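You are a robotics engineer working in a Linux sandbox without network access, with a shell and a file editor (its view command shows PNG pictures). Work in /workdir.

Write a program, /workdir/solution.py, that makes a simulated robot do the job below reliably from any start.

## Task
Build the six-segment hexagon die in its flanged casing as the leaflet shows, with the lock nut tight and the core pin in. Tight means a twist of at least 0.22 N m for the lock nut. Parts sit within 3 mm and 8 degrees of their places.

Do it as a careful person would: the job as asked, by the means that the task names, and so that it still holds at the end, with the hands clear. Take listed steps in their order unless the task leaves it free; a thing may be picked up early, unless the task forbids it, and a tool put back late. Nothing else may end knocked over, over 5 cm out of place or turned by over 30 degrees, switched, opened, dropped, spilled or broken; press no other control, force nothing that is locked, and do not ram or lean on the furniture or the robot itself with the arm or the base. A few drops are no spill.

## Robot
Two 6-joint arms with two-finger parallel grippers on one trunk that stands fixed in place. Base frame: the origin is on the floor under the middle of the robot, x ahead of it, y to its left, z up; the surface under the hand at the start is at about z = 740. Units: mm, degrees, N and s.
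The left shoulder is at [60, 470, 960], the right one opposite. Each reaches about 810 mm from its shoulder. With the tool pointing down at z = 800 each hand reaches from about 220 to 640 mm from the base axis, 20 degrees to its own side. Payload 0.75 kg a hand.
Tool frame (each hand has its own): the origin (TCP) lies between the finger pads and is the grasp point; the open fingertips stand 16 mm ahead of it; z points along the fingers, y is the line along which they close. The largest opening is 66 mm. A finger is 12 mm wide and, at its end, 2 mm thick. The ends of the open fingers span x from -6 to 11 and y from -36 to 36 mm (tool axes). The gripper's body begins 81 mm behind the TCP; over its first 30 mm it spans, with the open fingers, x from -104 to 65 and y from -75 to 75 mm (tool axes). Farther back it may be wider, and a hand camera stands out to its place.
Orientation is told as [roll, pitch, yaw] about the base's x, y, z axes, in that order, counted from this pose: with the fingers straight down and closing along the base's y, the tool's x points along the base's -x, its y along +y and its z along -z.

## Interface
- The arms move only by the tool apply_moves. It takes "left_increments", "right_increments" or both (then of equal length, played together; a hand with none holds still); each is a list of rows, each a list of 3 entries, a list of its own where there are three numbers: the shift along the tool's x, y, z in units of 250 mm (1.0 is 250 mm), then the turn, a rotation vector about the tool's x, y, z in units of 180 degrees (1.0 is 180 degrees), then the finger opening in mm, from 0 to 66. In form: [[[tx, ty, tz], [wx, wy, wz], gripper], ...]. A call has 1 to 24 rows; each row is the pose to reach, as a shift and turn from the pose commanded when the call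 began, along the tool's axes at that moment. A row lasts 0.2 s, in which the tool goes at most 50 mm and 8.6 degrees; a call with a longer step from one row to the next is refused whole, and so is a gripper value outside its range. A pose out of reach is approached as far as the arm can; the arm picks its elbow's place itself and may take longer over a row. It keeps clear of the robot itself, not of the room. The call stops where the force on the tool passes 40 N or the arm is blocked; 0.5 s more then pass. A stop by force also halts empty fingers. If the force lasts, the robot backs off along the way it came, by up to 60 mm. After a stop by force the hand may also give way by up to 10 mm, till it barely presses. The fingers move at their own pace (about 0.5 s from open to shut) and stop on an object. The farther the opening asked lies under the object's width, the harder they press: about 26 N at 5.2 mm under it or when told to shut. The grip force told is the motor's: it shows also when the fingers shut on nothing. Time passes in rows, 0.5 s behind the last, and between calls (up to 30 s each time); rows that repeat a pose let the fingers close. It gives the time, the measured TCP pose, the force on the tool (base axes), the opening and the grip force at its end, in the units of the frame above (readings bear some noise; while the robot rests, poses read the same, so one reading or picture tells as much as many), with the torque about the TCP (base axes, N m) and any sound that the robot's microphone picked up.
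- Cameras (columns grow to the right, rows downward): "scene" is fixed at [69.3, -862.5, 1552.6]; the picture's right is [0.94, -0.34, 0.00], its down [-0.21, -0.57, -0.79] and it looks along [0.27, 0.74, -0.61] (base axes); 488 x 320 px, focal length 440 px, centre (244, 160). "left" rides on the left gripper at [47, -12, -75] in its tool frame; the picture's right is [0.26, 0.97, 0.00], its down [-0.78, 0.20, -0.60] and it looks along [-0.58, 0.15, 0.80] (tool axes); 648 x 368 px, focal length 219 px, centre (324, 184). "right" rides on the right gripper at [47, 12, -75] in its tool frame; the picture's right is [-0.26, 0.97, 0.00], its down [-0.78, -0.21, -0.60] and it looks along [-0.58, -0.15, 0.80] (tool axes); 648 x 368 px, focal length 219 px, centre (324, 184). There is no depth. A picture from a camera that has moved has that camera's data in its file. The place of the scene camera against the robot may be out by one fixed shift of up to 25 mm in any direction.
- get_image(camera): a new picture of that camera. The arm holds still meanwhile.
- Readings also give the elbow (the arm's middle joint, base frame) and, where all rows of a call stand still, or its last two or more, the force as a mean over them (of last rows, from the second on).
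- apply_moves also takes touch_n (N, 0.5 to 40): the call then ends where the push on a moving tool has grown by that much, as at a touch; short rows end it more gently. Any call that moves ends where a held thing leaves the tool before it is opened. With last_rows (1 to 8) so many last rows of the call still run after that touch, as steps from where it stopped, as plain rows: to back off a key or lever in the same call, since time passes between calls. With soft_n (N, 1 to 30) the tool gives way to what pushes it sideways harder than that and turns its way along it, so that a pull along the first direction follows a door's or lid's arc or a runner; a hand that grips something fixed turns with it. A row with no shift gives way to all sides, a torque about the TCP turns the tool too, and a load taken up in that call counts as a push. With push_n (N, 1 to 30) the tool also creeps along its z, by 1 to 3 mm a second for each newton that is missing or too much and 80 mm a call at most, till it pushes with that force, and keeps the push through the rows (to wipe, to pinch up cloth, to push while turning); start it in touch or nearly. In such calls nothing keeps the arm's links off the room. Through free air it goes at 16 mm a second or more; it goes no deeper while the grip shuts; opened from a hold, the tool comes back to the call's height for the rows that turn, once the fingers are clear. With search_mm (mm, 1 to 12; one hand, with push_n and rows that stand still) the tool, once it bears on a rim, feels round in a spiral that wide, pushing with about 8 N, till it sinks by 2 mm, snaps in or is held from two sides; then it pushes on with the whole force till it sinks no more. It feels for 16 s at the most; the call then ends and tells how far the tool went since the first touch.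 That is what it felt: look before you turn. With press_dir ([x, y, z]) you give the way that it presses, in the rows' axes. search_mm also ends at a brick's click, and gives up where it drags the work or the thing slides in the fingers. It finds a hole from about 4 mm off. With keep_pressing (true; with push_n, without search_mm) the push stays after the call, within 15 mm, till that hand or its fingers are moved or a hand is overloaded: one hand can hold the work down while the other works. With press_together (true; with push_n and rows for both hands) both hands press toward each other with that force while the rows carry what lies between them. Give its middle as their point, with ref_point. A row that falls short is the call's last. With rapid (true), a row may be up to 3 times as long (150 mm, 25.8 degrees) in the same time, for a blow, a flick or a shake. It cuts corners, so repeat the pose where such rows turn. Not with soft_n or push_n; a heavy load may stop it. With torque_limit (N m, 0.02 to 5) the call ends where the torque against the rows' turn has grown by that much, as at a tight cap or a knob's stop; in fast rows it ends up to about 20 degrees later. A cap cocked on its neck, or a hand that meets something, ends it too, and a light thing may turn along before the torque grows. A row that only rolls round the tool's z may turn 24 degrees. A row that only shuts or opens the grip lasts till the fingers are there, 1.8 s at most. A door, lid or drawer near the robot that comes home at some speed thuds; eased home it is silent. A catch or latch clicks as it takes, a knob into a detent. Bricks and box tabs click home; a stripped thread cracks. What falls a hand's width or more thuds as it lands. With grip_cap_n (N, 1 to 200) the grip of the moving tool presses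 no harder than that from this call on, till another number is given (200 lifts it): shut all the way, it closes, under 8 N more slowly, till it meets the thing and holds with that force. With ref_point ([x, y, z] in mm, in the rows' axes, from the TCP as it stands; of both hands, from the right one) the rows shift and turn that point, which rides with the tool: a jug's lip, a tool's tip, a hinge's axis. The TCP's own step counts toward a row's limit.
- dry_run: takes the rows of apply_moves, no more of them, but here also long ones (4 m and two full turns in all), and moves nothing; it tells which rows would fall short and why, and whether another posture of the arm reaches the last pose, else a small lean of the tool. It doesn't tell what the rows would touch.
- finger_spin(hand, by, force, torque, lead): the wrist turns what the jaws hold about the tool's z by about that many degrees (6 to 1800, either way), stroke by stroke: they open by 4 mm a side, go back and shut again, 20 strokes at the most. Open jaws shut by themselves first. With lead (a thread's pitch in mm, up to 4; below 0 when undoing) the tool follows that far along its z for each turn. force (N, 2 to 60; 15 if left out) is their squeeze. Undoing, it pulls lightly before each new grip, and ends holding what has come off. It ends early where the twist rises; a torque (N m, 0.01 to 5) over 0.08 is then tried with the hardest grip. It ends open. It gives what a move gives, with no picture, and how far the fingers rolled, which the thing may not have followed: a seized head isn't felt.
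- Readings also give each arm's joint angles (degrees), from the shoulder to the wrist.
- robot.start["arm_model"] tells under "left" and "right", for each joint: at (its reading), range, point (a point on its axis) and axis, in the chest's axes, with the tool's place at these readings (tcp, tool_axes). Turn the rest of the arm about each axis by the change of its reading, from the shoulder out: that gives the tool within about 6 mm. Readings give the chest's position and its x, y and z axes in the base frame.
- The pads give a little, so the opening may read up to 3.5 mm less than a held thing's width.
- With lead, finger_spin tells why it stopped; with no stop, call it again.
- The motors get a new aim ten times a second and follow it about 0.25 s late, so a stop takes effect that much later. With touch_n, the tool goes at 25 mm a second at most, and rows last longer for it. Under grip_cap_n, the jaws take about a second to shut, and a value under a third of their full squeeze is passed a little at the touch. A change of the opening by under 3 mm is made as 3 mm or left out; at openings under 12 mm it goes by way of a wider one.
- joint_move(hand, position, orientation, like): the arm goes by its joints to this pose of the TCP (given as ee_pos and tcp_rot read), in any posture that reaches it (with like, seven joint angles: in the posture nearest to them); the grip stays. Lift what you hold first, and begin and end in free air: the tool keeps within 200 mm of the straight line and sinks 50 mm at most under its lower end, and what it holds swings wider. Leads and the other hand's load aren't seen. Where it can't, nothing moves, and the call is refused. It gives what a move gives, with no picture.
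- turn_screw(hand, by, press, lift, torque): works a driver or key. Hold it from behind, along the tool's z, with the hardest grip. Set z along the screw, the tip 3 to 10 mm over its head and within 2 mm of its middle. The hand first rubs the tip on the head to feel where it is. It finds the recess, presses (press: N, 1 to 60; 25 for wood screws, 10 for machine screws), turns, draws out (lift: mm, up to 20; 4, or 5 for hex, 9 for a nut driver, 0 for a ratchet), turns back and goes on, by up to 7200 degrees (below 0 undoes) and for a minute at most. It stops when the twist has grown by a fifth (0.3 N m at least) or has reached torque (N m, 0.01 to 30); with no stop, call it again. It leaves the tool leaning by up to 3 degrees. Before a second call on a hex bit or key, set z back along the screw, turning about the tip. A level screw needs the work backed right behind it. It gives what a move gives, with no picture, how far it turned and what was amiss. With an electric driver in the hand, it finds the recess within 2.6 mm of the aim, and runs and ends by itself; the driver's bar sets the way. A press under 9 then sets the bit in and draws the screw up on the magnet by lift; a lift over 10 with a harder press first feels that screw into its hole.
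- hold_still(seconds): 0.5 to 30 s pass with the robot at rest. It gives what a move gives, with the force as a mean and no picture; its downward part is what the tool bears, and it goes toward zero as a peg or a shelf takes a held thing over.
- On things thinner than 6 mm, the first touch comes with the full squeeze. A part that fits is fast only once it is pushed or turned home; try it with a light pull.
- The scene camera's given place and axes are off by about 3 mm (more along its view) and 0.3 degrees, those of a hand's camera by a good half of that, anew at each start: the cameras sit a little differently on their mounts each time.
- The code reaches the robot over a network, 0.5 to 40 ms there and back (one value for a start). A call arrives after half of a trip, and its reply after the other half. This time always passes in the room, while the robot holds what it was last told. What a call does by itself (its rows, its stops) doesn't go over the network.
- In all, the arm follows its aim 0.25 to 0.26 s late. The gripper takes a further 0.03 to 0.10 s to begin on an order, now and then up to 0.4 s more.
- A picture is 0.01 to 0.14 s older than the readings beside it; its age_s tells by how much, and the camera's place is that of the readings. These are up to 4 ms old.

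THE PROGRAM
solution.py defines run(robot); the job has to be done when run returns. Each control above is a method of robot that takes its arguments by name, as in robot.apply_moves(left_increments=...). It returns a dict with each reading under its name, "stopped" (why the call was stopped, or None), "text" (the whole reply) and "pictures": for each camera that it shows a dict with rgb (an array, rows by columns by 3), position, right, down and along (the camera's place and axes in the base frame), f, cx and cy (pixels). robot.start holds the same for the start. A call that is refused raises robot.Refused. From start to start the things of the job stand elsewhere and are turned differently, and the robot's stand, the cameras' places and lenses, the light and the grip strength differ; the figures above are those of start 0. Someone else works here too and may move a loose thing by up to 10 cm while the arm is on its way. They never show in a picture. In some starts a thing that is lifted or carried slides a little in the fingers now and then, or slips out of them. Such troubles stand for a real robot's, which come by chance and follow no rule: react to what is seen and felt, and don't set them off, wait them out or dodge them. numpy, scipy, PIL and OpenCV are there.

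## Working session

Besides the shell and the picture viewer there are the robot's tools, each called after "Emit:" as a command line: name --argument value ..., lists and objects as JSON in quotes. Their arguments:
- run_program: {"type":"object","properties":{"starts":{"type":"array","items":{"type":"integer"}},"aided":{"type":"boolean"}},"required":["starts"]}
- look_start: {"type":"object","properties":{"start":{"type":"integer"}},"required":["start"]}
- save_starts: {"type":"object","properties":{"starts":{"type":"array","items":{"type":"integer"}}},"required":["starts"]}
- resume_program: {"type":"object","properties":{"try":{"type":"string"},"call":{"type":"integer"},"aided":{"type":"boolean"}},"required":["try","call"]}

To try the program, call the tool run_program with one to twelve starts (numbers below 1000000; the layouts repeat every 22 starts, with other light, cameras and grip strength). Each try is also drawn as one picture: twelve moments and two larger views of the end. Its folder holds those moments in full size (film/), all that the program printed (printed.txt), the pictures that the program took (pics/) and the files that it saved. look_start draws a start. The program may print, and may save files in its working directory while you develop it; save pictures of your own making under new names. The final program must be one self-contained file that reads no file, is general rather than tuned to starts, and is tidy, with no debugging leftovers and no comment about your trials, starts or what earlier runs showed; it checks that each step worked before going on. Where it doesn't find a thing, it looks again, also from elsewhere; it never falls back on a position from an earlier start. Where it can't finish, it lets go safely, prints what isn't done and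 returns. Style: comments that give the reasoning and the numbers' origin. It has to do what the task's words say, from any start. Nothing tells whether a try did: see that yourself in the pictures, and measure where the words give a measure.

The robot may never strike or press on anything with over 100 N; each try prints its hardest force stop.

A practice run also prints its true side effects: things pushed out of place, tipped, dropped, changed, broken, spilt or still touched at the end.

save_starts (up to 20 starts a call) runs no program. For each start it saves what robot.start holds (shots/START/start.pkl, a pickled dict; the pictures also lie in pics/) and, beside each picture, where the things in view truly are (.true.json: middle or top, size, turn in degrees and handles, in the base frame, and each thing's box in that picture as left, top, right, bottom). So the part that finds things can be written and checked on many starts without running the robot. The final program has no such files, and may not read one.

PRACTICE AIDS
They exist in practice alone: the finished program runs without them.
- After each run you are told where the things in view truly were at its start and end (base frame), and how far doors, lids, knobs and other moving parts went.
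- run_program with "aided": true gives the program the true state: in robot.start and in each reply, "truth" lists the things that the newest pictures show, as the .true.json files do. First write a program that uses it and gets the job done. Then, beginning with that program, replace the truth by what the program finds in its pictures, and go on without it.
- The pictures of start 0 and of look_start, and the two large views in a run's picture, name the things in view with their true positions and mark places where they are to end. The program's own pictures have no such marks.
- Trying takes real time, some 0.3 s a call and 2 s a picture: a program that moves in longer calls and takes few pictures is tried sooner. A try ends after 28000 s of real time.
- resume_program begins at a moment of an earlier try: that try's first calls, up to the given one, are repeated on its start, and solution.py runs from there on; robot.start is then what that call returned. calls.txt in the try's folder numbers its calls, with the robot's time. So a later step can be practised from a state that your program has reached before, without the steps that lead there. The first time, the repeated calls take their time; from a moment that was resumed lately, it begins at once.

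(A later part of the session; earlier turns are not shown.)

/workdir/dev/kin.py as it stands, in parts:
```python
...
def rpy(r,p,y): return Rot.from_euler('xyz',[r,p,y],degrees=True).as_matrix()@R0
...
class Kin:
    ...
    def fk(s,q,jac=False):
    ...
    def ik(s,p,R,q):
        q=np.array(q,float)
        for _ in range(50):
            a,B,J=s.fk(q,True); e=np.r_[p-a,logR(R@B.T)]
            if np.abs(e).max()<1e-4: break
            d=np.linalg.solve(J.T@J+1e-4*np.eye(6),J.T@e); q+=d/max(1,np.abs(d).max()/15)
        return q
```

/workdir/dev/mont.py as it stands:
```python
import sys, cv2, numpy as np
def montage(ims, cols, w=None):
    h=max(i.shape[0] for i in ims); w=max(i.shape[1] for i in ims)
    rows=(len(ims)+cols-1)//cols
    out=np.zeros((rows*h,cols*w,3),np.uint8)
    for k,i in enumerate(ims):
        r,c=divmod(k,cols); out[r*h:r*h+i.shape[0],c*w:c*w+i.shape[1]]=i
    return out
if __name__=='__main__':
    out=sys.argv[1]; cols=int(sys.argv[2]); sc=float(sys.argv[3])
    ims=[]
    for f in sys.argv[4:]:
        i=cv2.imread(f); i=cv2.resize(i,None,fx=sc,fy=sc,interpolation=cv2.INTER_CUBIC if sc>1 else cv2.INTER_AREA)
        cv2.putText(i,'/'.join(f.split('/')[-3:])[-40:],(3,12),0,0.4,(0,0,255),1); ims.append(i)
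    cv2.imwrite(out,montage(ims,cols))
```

View /workdir/v/a.png

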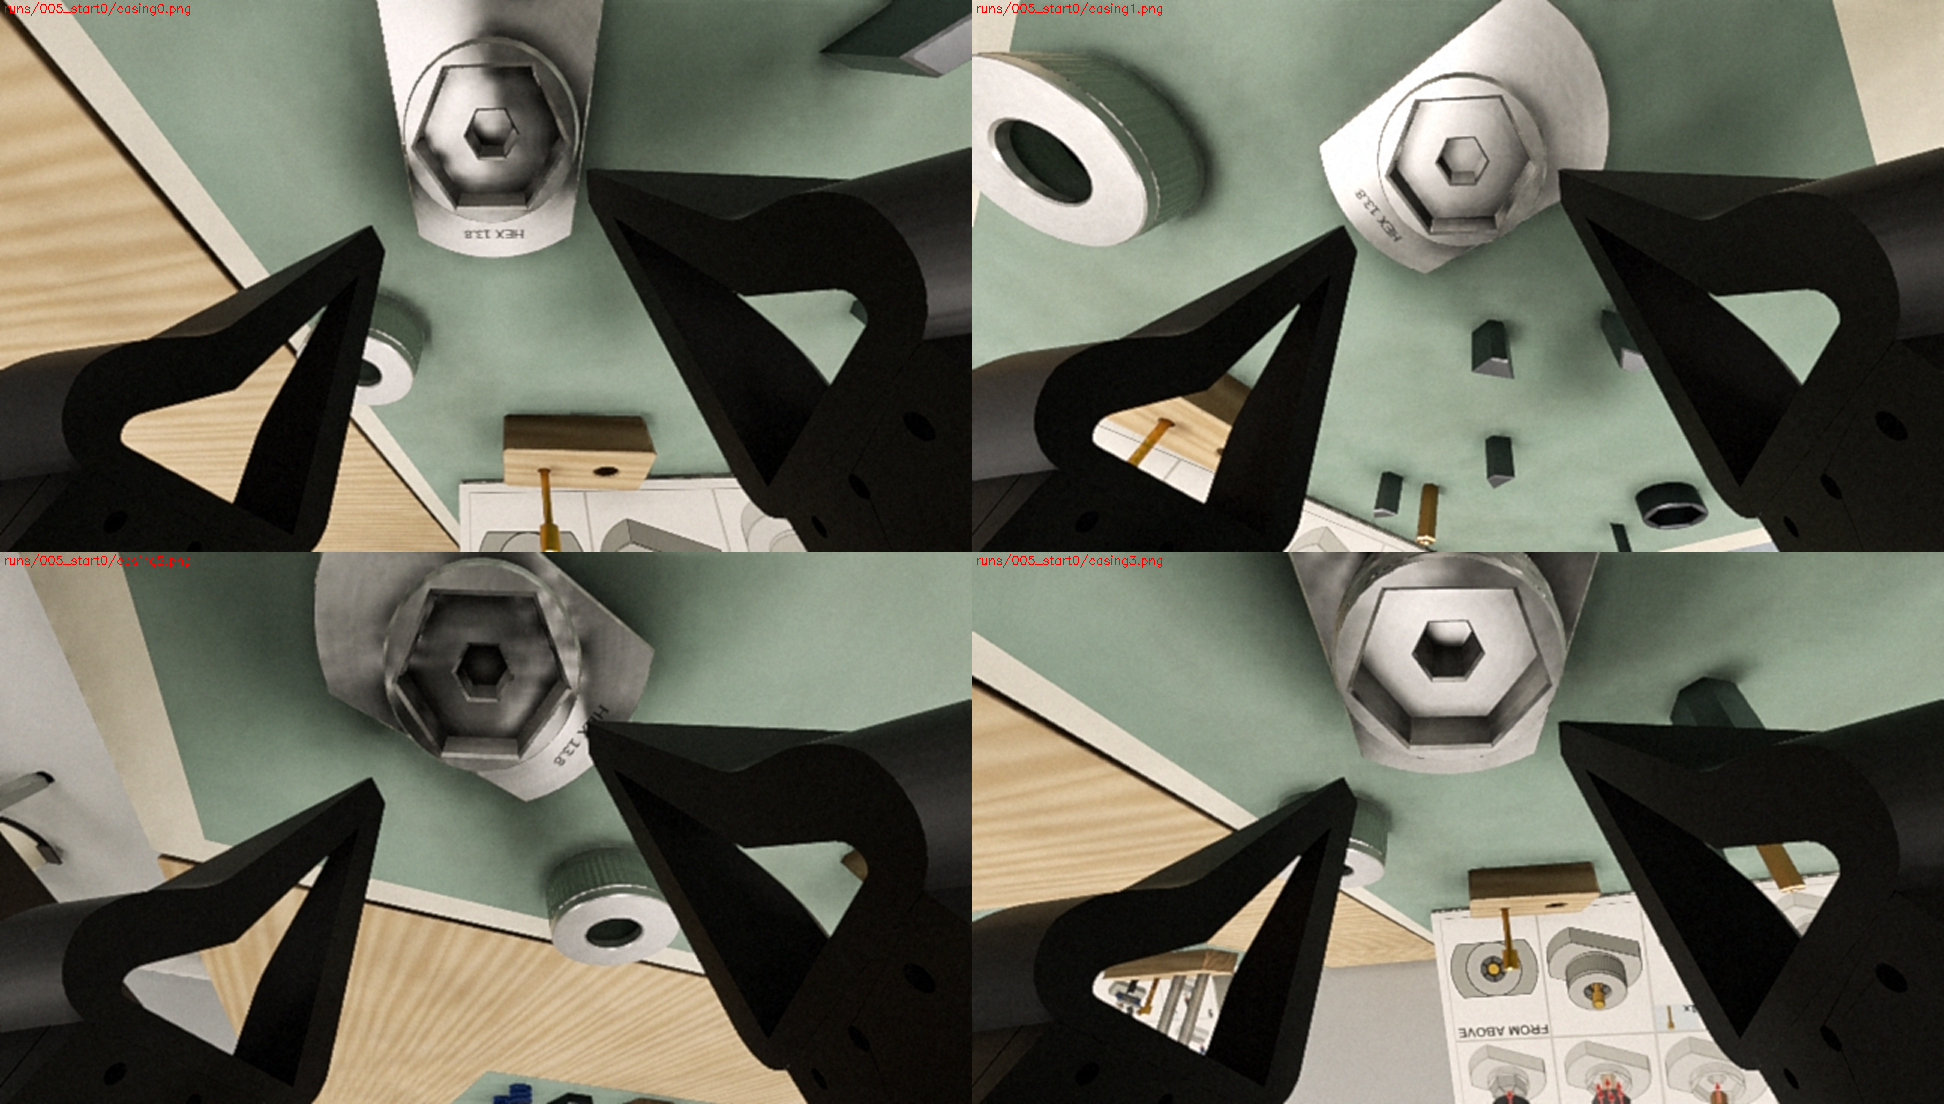

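View /workdir/v/b.png

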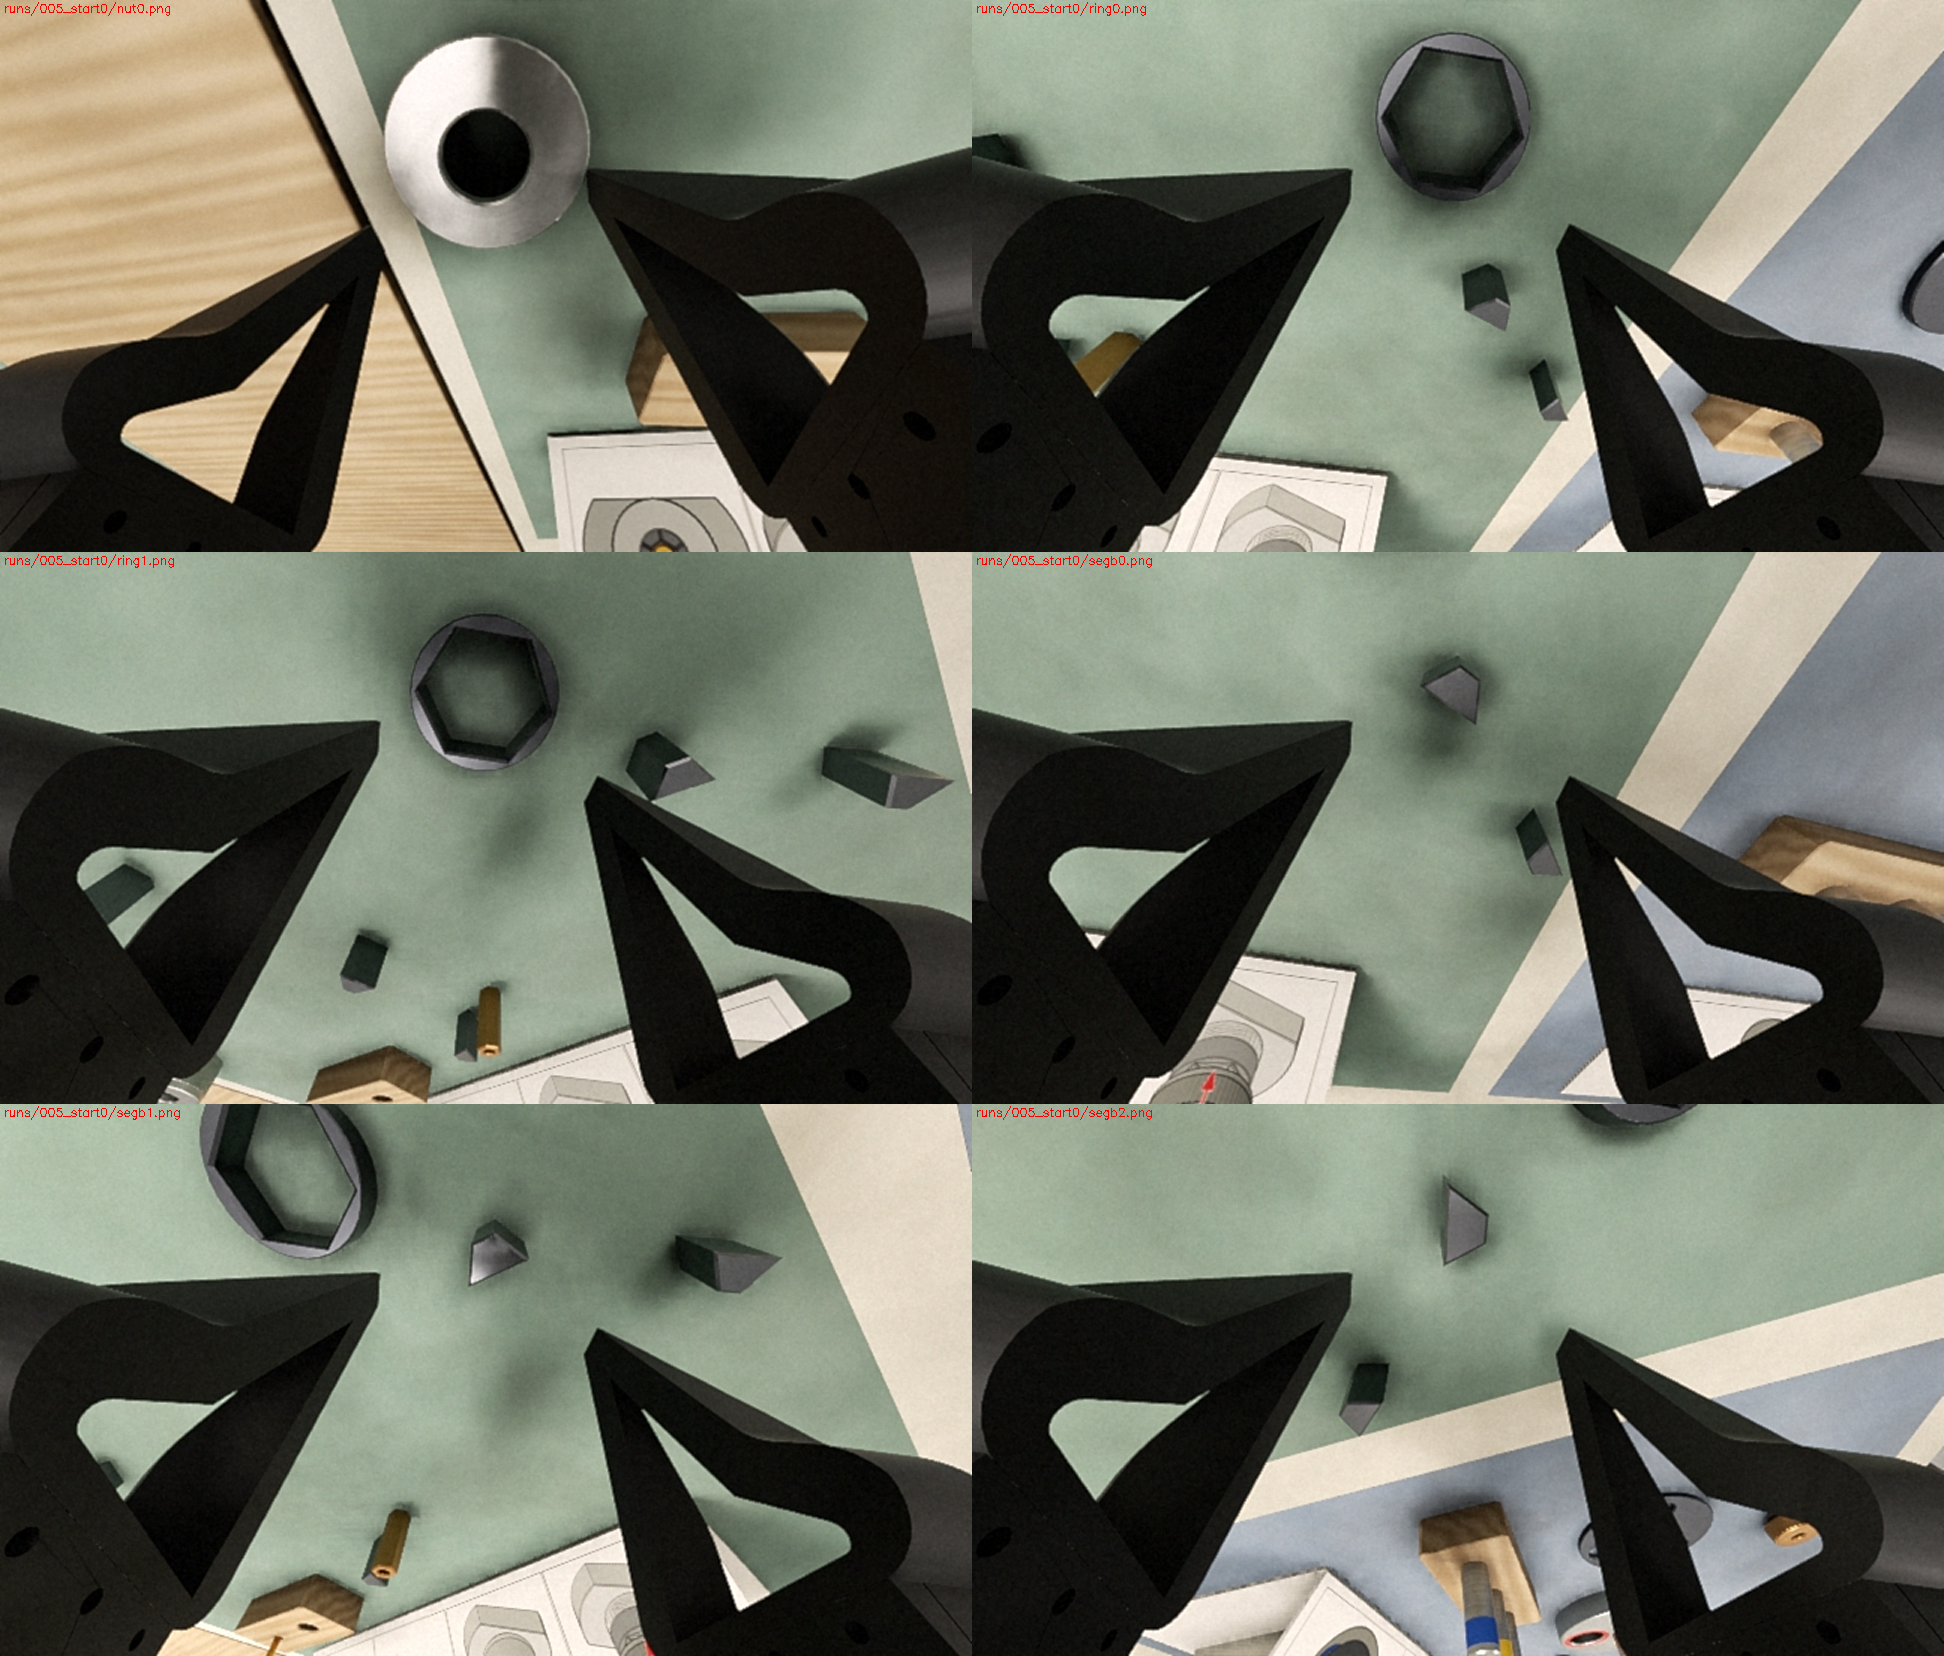

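```bash
cd /workdir; cat > dev/an1.py <<'E'
import pickle,sys; sys.path.insert(0,'dev')
from kin import *
np.set_printoptions(precision=2,suppress=True,linewidth=200)
am,D=pickle.load(open('runs/005_start0/D.pkl','rb'))
K=Kin({'arm_model':am},'right')
prev=None
for tag,cp,cR,r in D:
    qr=np.array(r['right_joint angles'])[K.k]
    p=np.array(r['right_ee_pos']);R=rpy(*r['right_tcp_rot'])
    qm=K.ik(p,R,qr); qc=K.ik(cp,cR,qr)
    a,B=K.fk(qr)
    print(tag,'dqc',qc-(prev[0] if prev else qc),'dqm',qm-(prev[1] if prev else qm),'err',qm-qc,'F',r['right_wrist_force'],'fk',a-p)
    prev=(qc,qm)
E
python3 dev/an1.py | awk 'NR<=52 || NR>75' | cut -c1-190
```

```text
jm dqc [0. 0. 0. 0. 0. 0.] dqm [0. 0. 0. 0. 0. 0.] err [-0.29  0.54 -0.13  0.08  0.5  -0.53] F [0.3, 1.3, 1.8] fk [-0.37  0.44  0.22]
still dqc [ 0. -0.  0. -0. -0.  0.] dqm [ 0.04  0.04  0.03 -0.09 -0.13  0.07] err [-0.26  0.58 -0.1  -0.    0.38 -0.46] F [1.4, 0.0, 0.9] fk [-0.38  0.36  0.23]
hold dqc [-0. -0.  0.  0. -0. -0.] dqm [-0.01 -0.03  0.18  0.09 -0.09 -0.04] err [-0.27  0.55  0.08  0.08  0.29 -0.51] F [0.9, 1.1, 2.1] fk [-0.3   0.17 -0.53]
ax0 dqc [-0.19  0.22 -0.4  -0.    0.18 -0.19] dqm [ 0.02  0.37 -0.05 -0.01  0.04  0.02] err [-0.07  0.7   0.44  0.07  0.14 -0.3 ] F [-1.5, -1.9, 1.3] fk [-0.23  0.11 -0.14]
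ax0 dqc [-0.18  0.23 -0.41 -0.    0.18 -0.18] dqm [ 0.04  0.07  0.05 -0.04  0.11  0.05] err [ 0.15  0.54  0.89  0.03  0.07 -0.07] F [-2.4, -2.4, 0.6] fk [-0.15 -0.11 -0.2 ]
ax0 dqc [-0.18  0.23 -0.41 -0.    0.18 -0.18] dqm [-0.01  0.23 -0.38  0.02  0.29 -0.02] err [0.32 0.54 0.93 0.06 0.17 0.09] F [-2.8, -3.6, -0.2] fk [0.1  0.3  0.18]
ax0 dqc [-0.18  0.23 -0.42 -0.    0.19 -0.18] dqm [-0.1   0.3  -0.52 -0.    0.22 -0.  ] err [0.4  0.61 0.82 0.06 0.21 0.27] F [-2.9, -4.4, 0.0] fk [-0.26 -0.17 -0.03]
ax0 dqc [-0.18  0.23 -0.42 -0.    0.19 -0.18] dqm [-0.22  0.19 -0.29  0.06  0.02 -0.24] err [0.36 0.57 0.95 0.11 0.04 0.21] F [-1.6, -3.4, 0.6] fk [-0.09  0.1   0.04]
ax0 dqc [-0.18  0.23 -0.42 -0.    0.19 -0.18] dqm [-0.21  0.27 -0.59 -0.01  0.32 -0.2 ] err [0.34 0.6  0.79 0.11 0.17 0.19] F [-3.0, -3.5, -0.2] fk [-0.31 -0.09  0.2 ]
ax0 dqc [-0.18  0.24 -0.43 -0.    0.19 -0.18] dqm [-0.16  0.21 -0.43 -0.09  0.16 -0.13] err [0.36 0.58 0.79 0.02 0.14 0.24] F [-2.6, -3.1, 0.6] fk [0.08 0.38 0.24]
ax0 dqc [-0.18  0.24 -0.43 -0.    0.19 -0.18] dqm [-0.16  0.16 -0.21 -0.    0.05 -0.15] err [ 0.38  0.49  1.01  0.01 -0.01  0.27] F [-1.3, -3.2, -0.1] fk [ 0.2  -0.08 -0.15]
ax0 dqc [ 0.18 -0.24  0.43  0.   -0.19  0.18] dqm [-0.03  0.03 -0.05  0.06 -0.06 -0.05] err [0.17 0.76 0.53 0.07 0.13 0.04] F [-1.1, -1.0, 0.7] fk [ 0.11 -0.1  -0.16]
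ax0 dqc [ 0.18 -0.24  0.43  0.   -0.19  0.18] dqm [-0.01  0.01 -0.06 -0.02 -0.09 -0.  ] err [-0.02  1.01  0.04  0.05  0.23 -0.14] F [1.6, 2.2, 1.0] fk [ 0.02  0.06 -0.38]
ax0 dqc [ 0.18 -0.23  0.42  0.   -0.19  0.18] dqm [ 0.04  0.08  0.32 -0.04 -0.17  0.05] err [-0.16  1.32 -0.07  0.01  0.25 -0.28] F [2.0, 1.3, -0.9] fk [ 0.05 -0.22 -0.11]
ax0 dqc [ 0.18 -0.23  0.42  0.   -0.19  0.18] dqm [ 0.   -0.04  0.34  0.03 -0.16  0.09] err [-0.34  1.51 -0.15  0.04  0.28 -0.37] F [2.8, 2.0, -0.5] fk [ 0.09 -0.36 -0.25]
ax0 dqc [ 0.18 -0.23  0.42  0.   -0.19  0.18] dqm [ 0.13 -0.03  0.61  0.07 -0.16  0.09] err [-0.4   1.71  0.04  0.11  0.31 -0.46] F [2.5, 3.7, -1.4] fk [-0.15 -0.01 -0.51]
ax0 dqc [ 0.18 -0.23  0.41  0.   -0.18  0.18] dqm [ 0.15 -0.02  0.32 -0.06 -0.23  0.17] err [-0.43  1.92 -0.05  0.05  0.27 -0.47] F [3.4, 3.5, -0.4] fk [ 0.07 -0.17 -0.54]
ax0 dqc [ 0.18 -0.23  0.41  0.   -0.18  0.18] dqm [ 0.28 -0.09  0.37  0.04 -0.15  0.27] err [-0.33  2.06 -0.08  0.09  0.3  -0.39] F [2.7, 4.1, -1.3] fk [ 0.21  0.07 -0.09]
ax0 dqc [ 0.19 -0.22  0.4   0.   -0.18  0.19] dqm [ 0.11 -0.18  0.3  -0.06 -0.03  0.13] err [-0.41  2.1  -0.18  0.03  0.45 -0.44] F [3.3, 3.9, -1.2] fk [-0.05 -0.11 -0.43]
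ax0 dqc [ 0.19 -0.22  0.4   0.   -0.18  0.19] dqm [ 0.18 -0.11  0.35  0.01 -0.24  0.18] err [-0.42  2.21 -0.23  0.04  0.38 -0.45] F [2.2, 2.9, -1.2] fk [-0.11  0.07  0.1 ]
ax0 dqc [ 0.19 -0.22  0.39  0.   -0.18  0.19] dqm [ 0.21 -0.23  0.41  0.01 -0.19  0.21] err [-0.39  2.2  -0.21  0.05  0.37 -0.44] F [3.0, 3.2, -1.0] fk [-0.18 -0.23 -0.04]
ax0 dqc [ 0.19 -0.22  0.39  0.   -0.17  0.19] dqm [ 0.12 -0.43  0.6  -0.02 -0.31  0.13] err [-0.46  1.99 -0.    0.03  0.23 -0.49] F [3.7, 3.8, -1.0] fk [-0.14 -0.35 -0.7 ]
ax0 dqc [ 0.19 -0.22  0.39  0.   -0.17  0.19] dqm [ 0.23 -0.14  0.45  0.01 -0.31  0.22] err [-0.42  2.06  0.06  0.04  0.1  -0.46] F [2.6, 3.3, -1.0] fk [ 0.29 -0.21  0.02]
ax0 dqc [-0.19  0.22 -0.39 -0.    0.17 -0.19] dqm [ 0.02  0.01 -0.05 -0.03  0.27  0.03] err [-0.22  1.86  0.39  0.    0.19 -0.24] F [0.1, -0.2, -1.1] fk [-0.41  0.22 -0.15]
ax0 dqc [-0.19  0.22 -0.39 -0.    0.17 -0.19] dqm [-0.02  0.04 -0.16  0.03  0.25 -0.03] err [-0.05  1.68  0.62  0.03  0.28 -0.08] F [-0.7, -0.8, -0.2] fk [-0.49  0.21 -0.05]
ax0 dqc [-0.19  0.22 -0.39 -0.    0.18 -0.19] dqm [ 0.01 -0.1  -0.3   0.01  0.05  0.01] err [0.15 1.36 0.72 0.04 0.15 0.12] F [-1.2, -1.4, -0.1] fk [ 0.52 -0.07  0.38]
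ax0 dqc [-0.19  0.22 -0.4  -0.    0.18 -0.19] dqm [-0.02 -0.01 -0.42  0.03  0.21 -0.03] err [0.32 1.13 0.69 0.07 0.18 0.27] F [-1.2, -2.2, -1.5] fk [ 0.39 -0.12  0.18]
ax1 dqc [ 0.13  0.32 -0.57  0.    0.25  0.13] dqm [-0.05  0.03 -0.48  0.03  0.23 -0.06] err [0.14 0.84 0.78 0.1  0.16 0.08] F [-3.3, -2.5, 0.1] fk [0.28 0.28 0.55]
ax1 dqc [ 0.13  0.32 -0.58  0.    0.26  0.13] dqm [ 0.08  0.05 -0.54 -0.11  0.29  0.12] err [ 0.09  0.58  0.81 -0.01  0.19  0.08] F [-2.5, -4.0, -1.1] fk [ 0.34 -0.19 -0.02]
ax1 dqc [ 0.13  0.32 -0.58  0.    0.26  0.13] dqm [-0.01  0.42 -0.64 -0.    0.22 -0.01] err [-0.06  0.68  0.76 -0.01  0.15 -0.07] F [-2.8, -4.1, -0.3] fk [-0.02 -0.49  0.36]
ax1 dqc [ 0.13  0.32 -0.59  0.    0.26  0.13] dqm [-0.    0.31 -0.63 -0.    0.32 -0.  ] err [-0.19  0.66  0.72 -0.01  0.2  -0.2 ] F [-3.0, -3.1, 0.2] fk [ 0.13 -0.25 -0.09]
ax1 dqc [ 0.13  0.33 -0.59  0.    0.27  0.13] dqm [-0.01  0.36 -0.6   0.06  0.16 -0.03] err [-0.33  0.7   0.71  0.05  0.1  -0.36] F [-2.1, -4.1, -0.4] fk [ 0.16 -0.33  0.06]
ax1 dqc [ 0.13  0.33 -0.6   0.    0.27  0.13] dqm [ 0.05  0.24 -0.41  0.    0.17  0.05] err [-0.41  0.6   0.89  0.05  0.   -0.44] F [-2.6, -4.1, -0.2] fk [-0.04  0.15  0.32]
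ax1 dqc [ 0.13  0.33 -0.61  0.    0.27  0.13] dqm [ 0.06  0.39 -0.79  0.03  0.54  0.05] err [-0.47  0.66  0.71  0.08  0.27 -0.51] F [-2.5, -3.2, 0.1] fk [-0.45 -0.02 -0.22]
ax1 dqc [ 0.13  0.34 -0.61  0.    0.28  0.13] dqm [ 0.2   0.39 -0.58  0.01  0.18  0.2 ] err [-0.4   0.71  0.74  0.09  0.18 -0.44] F [-2.5, -3.8, 0.1] fk [-0.42  0.03 -0.18]
ax1 dqc [-0.13 -0.34  0.61 -0.   -0.28 -0.13] dqm [ 0.04  0.02 -0.04 -0.09 -0.04  0.07] err [-0.23  1.07  0.09  0.    0.42 -0.24] F [-0.2, -0.1, 0.2] fk [-0.32  0.02 -0.19]
ax1 dqc [-0.13 -0.33  0.61 -0.   -0.27 -0.13] dqm [-0.02 -0.07  0.36  0.06 -0.37 -0.04] err [-0.13  1.33 -0.15  0.06  0.32 -0.16] F [0.6, 1.0, -0.2] fk [-0.23  0.11 -0.06]
ax1 dqc [-0.13 -0.33  0.6  -0.   -0.27 -0.13] dqm [ 0.    0.04  0.58 -0.01 -0.25 -0.  ] err [ 0.    1.7  -0.17  0.06  0.34 -0.03] F [1.6, 2.4, -0.3] fk [-0.28  0.05 -0.35]
ax1 dqc [-0.13 -0.33  0.59 -0.   -0.27 -0.13] dqm [ 0.   -0.01  0.56 -0.03 -0.33  0.01] err [ 0.13  2.01 -0.21  0.02  0.27  0.11] F [1.5, 4.6, -0.1] fk [-0.23  0.27 -0.15]
ax1 dqc [-0.13 -0.32  0.59 -0.   -0.26 -0.13] dqm [-0.01 -0.14  0.55  0.05 -0.14 -0.03] err [ 0.26  2.2  -0.24  0.08  0.4   0.2 ] F [1.9, 4.8, -0.9] fk [-0.07  0.28  0.16]
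ax1 dqc [-0.13 -0.32  0.58 -0.   -0.26 -0.13] dqm [-0.01 -0.24  0.45 -0.   -0.2  -0.01] err [ 0.37  2.28 -0.37  0.08  0.45  0.32] F [2.1, 4.3, -0.3] fk [-0.4   0.02 -0.46]
ax1 dqc [-0.13 -0.32  0.58 -0.   -0.26 -0.13] dqm [-0.16 -0.43  0.77 -0.01 -0.34 -0.25] err [ 0.34  2.17 -0.17  0.06  0.37  0.2 ] F [2.8, 4.0, -1.2] fk [-0.01 -0.02 -0.38]
ax1 dqc [-0.13 -0.32  0.57 -0.   -0.25 -0.13] dqm [-0.12 -0.35  0.58 -0.01 -0.23 -0.12] err [ 0.36  2.13 -0.16  0.06  0.39  0.21] F [3.3, 5.0, -1.0] fk [-0.03  0.29 -0.04]
ax1 dqc [-0.13 -0.31  0.56 -0.   -0.25 -0.13] dqm [-0.13 -0.27  0.53 -0.01 -0.27 -0.13] err [ 0.36  2.18 -0.19  0.05  0.37  0.21] F [2.3, 4.7, -0.8] fk [ 0.13 -0.47 -0.06]
ax1 dqc [-0.13 -0.31  0.56 -0.   -0.25 -0.13] dqm [-0.14 -0.39  0.57  0.06 -0.26 -0.16] err [ 0.35  2.1  -0.18  0.11  0.36  0.18] F [2.6, 3.3, -0.5] fk [ 0.31  0.08 -0.06]
ax1 dqc [-0.13 -0.31  0.55 -0.   -0.24 -0.13] dqm [-0.12 -0.35  0.57 -0.09 -0.28 -0.08] err [ 0.36  2.06 -0.16  0.02  0.32  0.24] F [2.7, 4.2, -1.1] fk [-0.26  0.07  0.28]
ax1 dqc [-0.13 -0.31  0.55 -0.   -0.24 -0.13] dqm [-0.11 -0.24  0.5   0.08 -0.2  -0.14] err [ 0.39  2.13 -0.21  0.1   0.36  0.23] F [2.1, 3.8, -0.3] fk [-0.27 -0.3  -0.53]
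ax1 dqc [ 0.13  0.31 -0.55  0.    0.24  0.13] dqm [ 0.01 -0.01  0.   -0.06  0.09  0.04] err [0.27 1.81 0.34 0.04 0.21 0.13] F [0.8, 0.4, -0.7] fk [-0.05  0.17  0.23]
ax1 dqc [ 0.13  0.31 -0.55  0.    0.24  0.13] dqm [-0.04 -0.03  0.01  0.02  0.16 -0.05] err [ 0.09  1.47  0.9   0.06  0.12 -0.06] F [-0.4, -0.7, -1.8] fk [-0.35  0.2   0.06]
ax1 dqc [ 0.13  0.31 -0.56  0.    0.25  0.13] dqm [-0.01  0.06 -0.82  0.01  0.41 -0.  ] err [-0.04  1.22  0.64  0.07  0.28 -0.19] F [-1.5, -2.4, -0.2] fk [-0.69 -0.23 -0.04]
ax1 dqc [ 0.13  0.31 -0.56  0.    0.25  0.13] dqm [ 0.03 -0.12 -0.35 -0.05  0.19  0.05] err [-0.15  0.79  0.85  0.03  0.22 -0.27] F [-1.4, -2.6, 0.9] fk [-0.28  0.16 -0.37]
ax2 dqc [ 0.   -0.15 -0.14 -0.    0.29  0.  ] dqm [-0.01  0.02 -0.11  0.02  0.23 -0.02] err [-0.16  0.96  0.87  0.05  0.17 -0.3 ] F [-1.2, -3.0, -1.1] fk [-0.26  0.25 -0.28]
rnd dqc [ 0.05 -1.    0.74 -0.81 -0.54 -0.37] dqm [-0.01 -0.14  0.25 -0.9  -0.34 -0.06] err [-0.17  2.12 -0.07 -0.    0.3   0.07] F [2.5, 3.8, 0.1] fk [ 0.11 -0.16  0.05]
hold dqc [0. 0. 0. 0. 0. 0.] dqm [ 0.01 -0.05  0.06  0.   -0.02  0.01] err [-0.15  2.07 -0.01 -0.    0.28  0.08] F [1.9, 3.7, -1.0] fk [ 0.31 -0.06 -0.05]
rnd dqc [ 0.21  6.08 -8.82 -1.78  4.9   1.35] dqm [ 0.03  4.67 -8.02 -1.74  4.74  1.04] err [-0.34  0.67  0.78  0.03  0.12 -0.23] F [-1.8, -3.9, -0.1] fk [ 0.37 -0.16 -0.02]
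rnd dqc [ 2.95 -7.16 13.9   0.73 -7.43  3.65] dqm [ 2.99 -5.68 12.99  0.58 -7.36  3.33] err [-0.3   2.14 -0.13 -0.12  0.19 -0.55] F [2.0, 4.2, -0.9] fk [ 0.08 -0.25  0.08]
rnd dqc [-3.05  2.68 -6.65  2.41  0.29 -5.38] dqm [-2.49  1.29 -5.96  2.42  0.34 -4.43] err [ 0.27  0.75  0.57 -0.11  0.25  0.4 ] F [-1.7, -1.3, 0.5] fk [ 0.13 -0.49 -0.28]
rnd dqc [-0.37  1.93 -2.52 -2.48  4.56  0.77] dqm [-0.34  1.66 -2.07 -2.25  4.2   0.29] err [ 0.3   0.48  1.02  0.12 -0.12 -0.08] F [-2.0, -3.5, 0.0] fk [ 0.34  0.13 -0.42]
rnd dqc [ 0.8  -4.55  7.23  3.   -4.29 -0.57] dqm [ 0.21 -3.03  6.17  2.49 -3.96 -0.23] err [-0.29  2.   -0.03 -0.38  0.21  0.26] F [2.7, 3.7, -0.8] fk [ 0.16 -0.23 -0.36]
hold dqc [-0.  0. -0.  0.  0. -0.] dqm [ 0.03 -0.04  0.05  0.   -0.01  0.03] err [-0.26  1.96  0.02 -0.38  0.2   0.29] F [3.0, 3.3, -0.3] fk [ 0.25 -0.53 -0.07]
rnd dqc [ 0.16 -2.06  2.15 -1.38 -3.36 -1.6 ] dqm [-0.02 -2.06  2.21 -0.49 -3.57 -1.83] err [-0.44  1.96  0.07  0.51 -0.01  0.05] F [2.7, 4.2, -1.3] fk [-0.44  0.26 -0.09]
rnd dqc [ -2.33   9.07 -15.5    2.25  12.65  -3.87] dqm [ -1.67   7.5  -14.29   1.65  12.3   -3.54] err [ 0.22  0.39  1.28 -0.1  -0.37  0.38] F [-3.6, -4.1, -0.5] fk [ 0.27 -0.45 -0.53]
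rnd dqc [ 1.2   1.53 -2.99 -3.42  1.08  4.7 ] dqm [ 0.6   1.47 -2.92 -2.93  1.17  3.74] err [-0.38  0.33  1.35  0.39 -0.27 -0.58] F [-2.2, -3.9, 0.4] fk [-0.27 -0.12  0.05]
rnd dqc [  2.66  -9.3   16.74   0.09 -11.82   5.48] dqm [  2.72  -7.78  15.49  -0.02 -11.34   5.43] err [-0.31  1.85  0.1   0.28  0.21 -0.63] F [3.0, 3.5, -2.5] fk [-0.09 -0.06 -0.24]
rnd dqc [-2.71 -0.24 -1.78  1.34  5.64 -4.06] dqm [-2.3  -0.3  -0.92  1.23  5.36 -3.17] err [ 0.1   1.79  0.96  0.17 -0.08  0.26] F [-0.1, -0.8, -2.0] fk [ 0.08 -0.07 -0.34]
hold dqc [ 0.  0. -0. -0.  0.  0.] dqm [ 0.02 -0.08  0.03 -0.02 -0.09  0.03] err [ 0.12  1.71  0.99  0.14 -0.17  0.29] F [-0.9, 0.2, -0.8] fk [0.41 0.23 0.46]
rnd dqc [  0.68  10.44 -16.99  -2.49   9.01  -0.66] dqm [  0.26   9.41 -17.19  -2.55   9.24  -0.63] err [-0.3   0.68  0.78  0.08  0.07  0.32] F [-2.4, -4.0, 0.6] fk [ 0.54 -0.29  0.15]
rnd dqc [-0.81 -7.35 11.42 -0.23 -6.38 -1.02] dqm [-0.19 -6.04 10.74 -0.12 -6.33 -1.08] err [0.32 1.99 0.1  0.2  0.12 0.26] F [2.1, 3.7, -1.2] fk [-0.31 -0.04  0.35]
rnd dqc [ 2.53  4.37 -5.32  1.39  0.28  6.14] dqm [ 2.23  2.87 -4.42  0.92  0.2   5.73] err [ 0.02  0.49  1.   -0.27  0.04 -0.15] F [-2.4, -4.2, -0.2] fk [ 0.01 -0.24 -0.51]
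rnd dqc [-0.14 -7.21 12.4   1.66 -8.84 -6.22] dqm [ 0.05 -5.68 11.44  1.57 -8.88 -5.64] err [ 0.21  2.02  0.04 -0.36  0.01  0.44] F [2.2, 4.7, -1.2] fk [ 0.39 -0.34  0.32]
rnd dqc [ -0.14   6.79 -10.63  -0.73   8.32   1.43] dqm [-0.07  4.97 -9.2  -0.32  7.86  0.4 ] err [ 0.28  0.2   1.46  0.06 -0.45 -0.59] F [-3.0, -2.9, 0.7] fk [0.44 0.42 0.5 ]
hold dqc [ 0. -0.  0.  0. -0.  0.] dqm [ 0.02 -0.01 -0.   -0.08 -0.05  0.05] err [ 0.3   0.19  1.46 -0.03 -0.49 -0.54] F [-2.4, -3.6, 0.7] fk [-0.06 -0.14 -0.48]
rnd dqc [-1.99 -2.15  5.46 -0.47 -1.95 -1.72] dqm [-2.11 -0.56  4.33 -0.43 -1.8  -0.68] err [ 0.18  1.78  0.33  0.01 -0.34  0.5 ] F [2.4, 3.4, -1.3] fk [0.19 0.02 0.43]
rnd dqc [ 0.7  -3.79  3.18 -1.91 -0.96  2.12] dqm [ 0.05 -3.74  3.11 -1.63 -0.75  1.24] err [-0.46  1.83  0.25  0.29 -0.13 -0.38] F [2.6, 4.4, -0.9] fk [-0.12  0.41  0.12]
rnd dqc [ 2.49 -0.    2.36  2.81 -3.91  2.33] dqm [ 2.75 -0.01  2.3   2.41 -3.69  2.54] err [-0.2   1.82  0.2  -0.12  0.08 -0.16] F [1.7, 3.6, -0.5] fk [ 0.06 -0.13  0.02]
rnd dqc [-5.16  0.54 -4.24  2.38  3.9  -7.91] dqm [-4.73 -0.21 -3.29  2.44  3.62 -7.61] err [ 0.23  1.07  1.14 -0.06 -0.2   0.13] F [-0.3, -0.4, -0.7] fk [ 0.31 -0.46 -0.51]
rnd dqc [ 2.77  5.68 -8.05 -4.26  4.65  8.  ] dqm [ 2.34  4.87 -7.86 -3.97  4.54  7.48] err [-0.2   0.26  1.33  0.22 -0.31 -0.4 ] F [-2.6, -3.5, 0.0] fk [ 0.22 -0.44 -0.57]
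hold dqc [0. 0. 0. 0. 0. 0.] dqm [ 0.02  0.   -0.   -0.09 -0.05  0.05] err [-0.18  0.26  1.33  0.14 -0.37 -0.35] F [-1.2, -2.5, 0.8] fk [ 0.02 -0.54 -0.57]
rnd dqc [ 2.48 -4.9   9.95 -1.21 -6.63  1.04] dqm [ 2.39 -3.3   8.92 -0.92 -6.36  0.86] err [-0.27  1.86  0.3   0.42 -0.09 -0.53] F [3.0, 4.1, -0.3] fk [ 0.4  -0.26 -0.01]
rnd dqc [-3.7   3.7  -7.6   6.79  3.32 -7.85] dqm [-3.31  2.25 -6.77  6.11  3.37 -6.94] err [ 0.12  0.41  1.13 -0.26 -0.05  0.38] F [-2.9, -2.0, 0.3] fk [ 0.31 -0.27  0.07]
rnd dqc [ 3.93 -4.18  6.9  -2.52 -3.11  6.23] dqm [ 3.53 -2.46  5.66 -2.01 -2.93  5.3 ] err [-0.28  2.12 -0.11  0.25  0.13 -0.55] F [3.0, 3.2, -0.6] fk [-0.29  0.01 -0.28]
rnd dqc [-3.28  1.52  0.99 -2.74 -2.96 -3.59] dqm [-2.81  0.04  1.1  -2.96 -2.77 -2.79] err [ 0.19  0.64 -0.    0.03  0.33  0.25] F [-0.2, -0.1, 1.5] fk [ 0.3  -0.15 -0.32]
rnd dqc [ 0.69  0.41 -2.49  0.95  3.7   5.4 ] dqm [ 0.22  0.13 -1.3   0.8   3.02  4.85] err [-0.28  0.36  1.19 -0.12 -0.35 -0.3 ] F [-2.1, -3.9, -0.2] fk [ 0.33 -0.45 -0.1 ]
hold dqc [ 0.  0. -0. -0.  0. -0.] dqm [ 0.02  0.04 -0.09  0.    0.05  0.02] err [-0.26  0.4   1.1  -0.12 -0.29 -0.29] F [-2.8, -2.6, 0.0] fk [-0.06  0.21  0.27]
rnd dqc [-0.29  3.24 -5.23 -1.33  5.69 -2.29] dqm [-0.03  3.33 -5.34 -1.21  5.82 -1.56] err [ 0.01  0.49  0.99  0.   -0.16  0.45] F [-2.5, -2.8, 0.1] fk [-0.31  0.29  0.3 ]
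rnd dqc [ 0.05 -6.2   6.16  2.05 -4.32  1.79] dqm [ 0.02 -4.91  5.6   1.92 -4.44  1.17] err [-0.03  1.78  0.43 -0.12 -0.28 -0.17] F [2.6, 3.4, -0.8] fk [-0.21  0.05 -0.17]
rnd dqc [ -2.03   6.45 -10.36   1.47   4.78  -6.13] dqm [-1.77  5.26 -9.82  1.5   5.05 -5.4 ] err [ 0.23  0.58  0.97 -0.09 -0.    0.55] F [-2.8, -3.4, 0.5] fk [ 0.12 -0.01  0.19]
rnd dqc [  1.63  -5.4   14.04  -3.83 -13.58   4.29] dqm [  1.03  -3.92  12.96  -3.51 -13.25   3.31] err [-0.37  2.06 -0.11  0.23  0.33 -0.43] F [3.1, 3.6, -0.6] fk [-0.29  0.49  0.31]
rnd dqc [-0.21 -1.66 -0.64  1.24  6.   -2.35] dqm [ 0.04 -2.04  0.11  0.77  5.3  -1.39] err [-0.12  1.67  0.64 -0.24 -0.37  0.53] F [1.4, 3.3, -0.9] fk [-0.12  0.32  0.39]
hold dqc [0. 0. 0. 0. 0. 0.] dqm [ 0.01 -0.04  0.    0.    0.03  0.01] err [-0.11  1.64  0.64 -0.24 -0.34  0.54] F [2.2, 2.6, -1.1] fk [-0.02  0.32  0.09]
rnd dqc [ 3.31  3.74 -6.17 -3.08  1.47  8.02] dqm [ 3.43  2.53 -5.83 -2.93  1.76  7.31] err [ 0.    0.43  0.98 -0.09 -0.04 -0.17] F [-1.5, -3.4, 1.0] fk [-0.05  0.03  0.24]
rnd dqc [-4.26 -2.23  5.05  3.93 -5.85 -7.09] dqm [-4.13 -0.59  3.82  3.71 -5.45 -6.43] err [ 0.14  2.06 -0.26 -0.31  0.36  0.48] F [2.2, 4.1, -0.6] fk [-0.15 -0.26 -0.09]
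rnd dqc [ 3.49  1.57 -2.23 -3.47  4.11  2.19] dqm [ 3.35  0.24 -1.43 -3.2   3.94  1.67] err [-0.    0.72  0.55 -0.04  0.19 -0.04] F [-2.0, -2.2, -0.6] fk [ 0.13 -0.12  0.17]
rnd dqc [-2.67  0.74 -2.72  1.2   4.22 -4.55] dqm [-2.43  0.56 -2.28  1.4   3.88 -4.44] err [ 0.24  0.54  0.99  0.16 -0.15  0.07] F [-2.3, -3.8, -0.9] fk [ 0.14 -0.16  0.34]
rnd dqc [ 1.83  3.28 -4.48  2.8  -1.49  2.52] dqm [ 1.37  3.29 -4.48  2.59 -1.27  2.17] err [-0.23  0.55  1.   -0.04  0.08 -0.29] F [-3.0, -3.3, 0.9] fk [-0.29  0.41  0.39]
hold dqc [0. 0. 0. 0. 0. 0.] dqm [-0.   -0.02  0.01  0.06 -0.07 -0.02] err [-0.23  0.54  1.01  0.02  0.   -0.31] F [-2.2, -3.3, 0.2] fk [-0.29  0.11  0.29]
rnd dqc [ -3.28  -8.08  14.98   3.61 -10.77   0.11] dqm [ -2.72  -6.64  14.11   3.21 -10.81   0.17] err [ 0.32  1.98  0.14 -0.38 -0.03 -0.26] F [1.9, 3.4, -1.5] fk [ 0.04 -0.16  0.44]
rnd dqc [ 1.79  3.69 -7.39 -0.47  7.72 -1.4 ] dqm [ 1.26  2.08 -6.29  0.08  7.46 -0.73] err [-0.21  0.37  1.24  0.17 -0.29  0.41] F [-2.4, -2.9, 0.9] fk [ 0.35 -0.13 -0.12]
rnd dqc [-0.32  0.46 -0.49 -3.35  4.86 -2.5 ] dqm [ 0.01  0.43 -0.56 -3.4   4.88 -2.36] err [ 0.12  0.33  1.17  0.12 -0.28  0.55] F [-2.4, -4.5, 0.1] fk [ 0.18 -0.   -0.54]
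rnd dqc [  3.43  -3.99   9.14  -7.35 -10.33  12.34] dqm [  3.06  -2.52   8.15  -7.04 -10.04  11.2 ] err [-0.25  1.8   0.17  0.43  0.02 -0.59] F [2.2, 3.9, -1.2] fk [ 0.49 -0.15 -0.13]
```

```bash
cd /workdir; cat > dev/crop.py <<'E'
import sys,cv2,numpy as np
sys.path.insert(0,'/workdir/dev')
from mont import montage
def crop(im,cx,cy,w,h,sc,gam=1.0):
    if isinstance(im,str): im=cv2.imread(im)
    M=np.array([[sc,0,-(cx-w/2)*sc],[0,sc,-(cy-h/2)*sc]],float)
    o=cv2.warpAffine(im,M,(int(w*sc),int(h*sc)),flags=cv2.INTER_CUBIC)
    if gam!=1: o=(255*(o/255.)**gam).astype(np.uint8)
    return o
E
python3 - <<'E'
import sys; sys.path.insert(0,'/workdir/dev')
from crop import *
d='/workdir/runs/005_start0/'
ims=[crop(d+'casing3.png',318,75,160,150,4),crop(d+'casing1.png',325,100,160,150,4),crop(d+'ring1.png',324,95,128,120,5,.5),crop(d+'ring1.png',445,140,80,75,8,.5),crop(d+'segb2.png',325,80,80,75,8,.5),crop(d+'casing1.png',60,95,200,187,3.2,.8)]
cv2.imwrite('/workdir/v/a.png',montage(ims,3))
E
```

```text
(no output)
```

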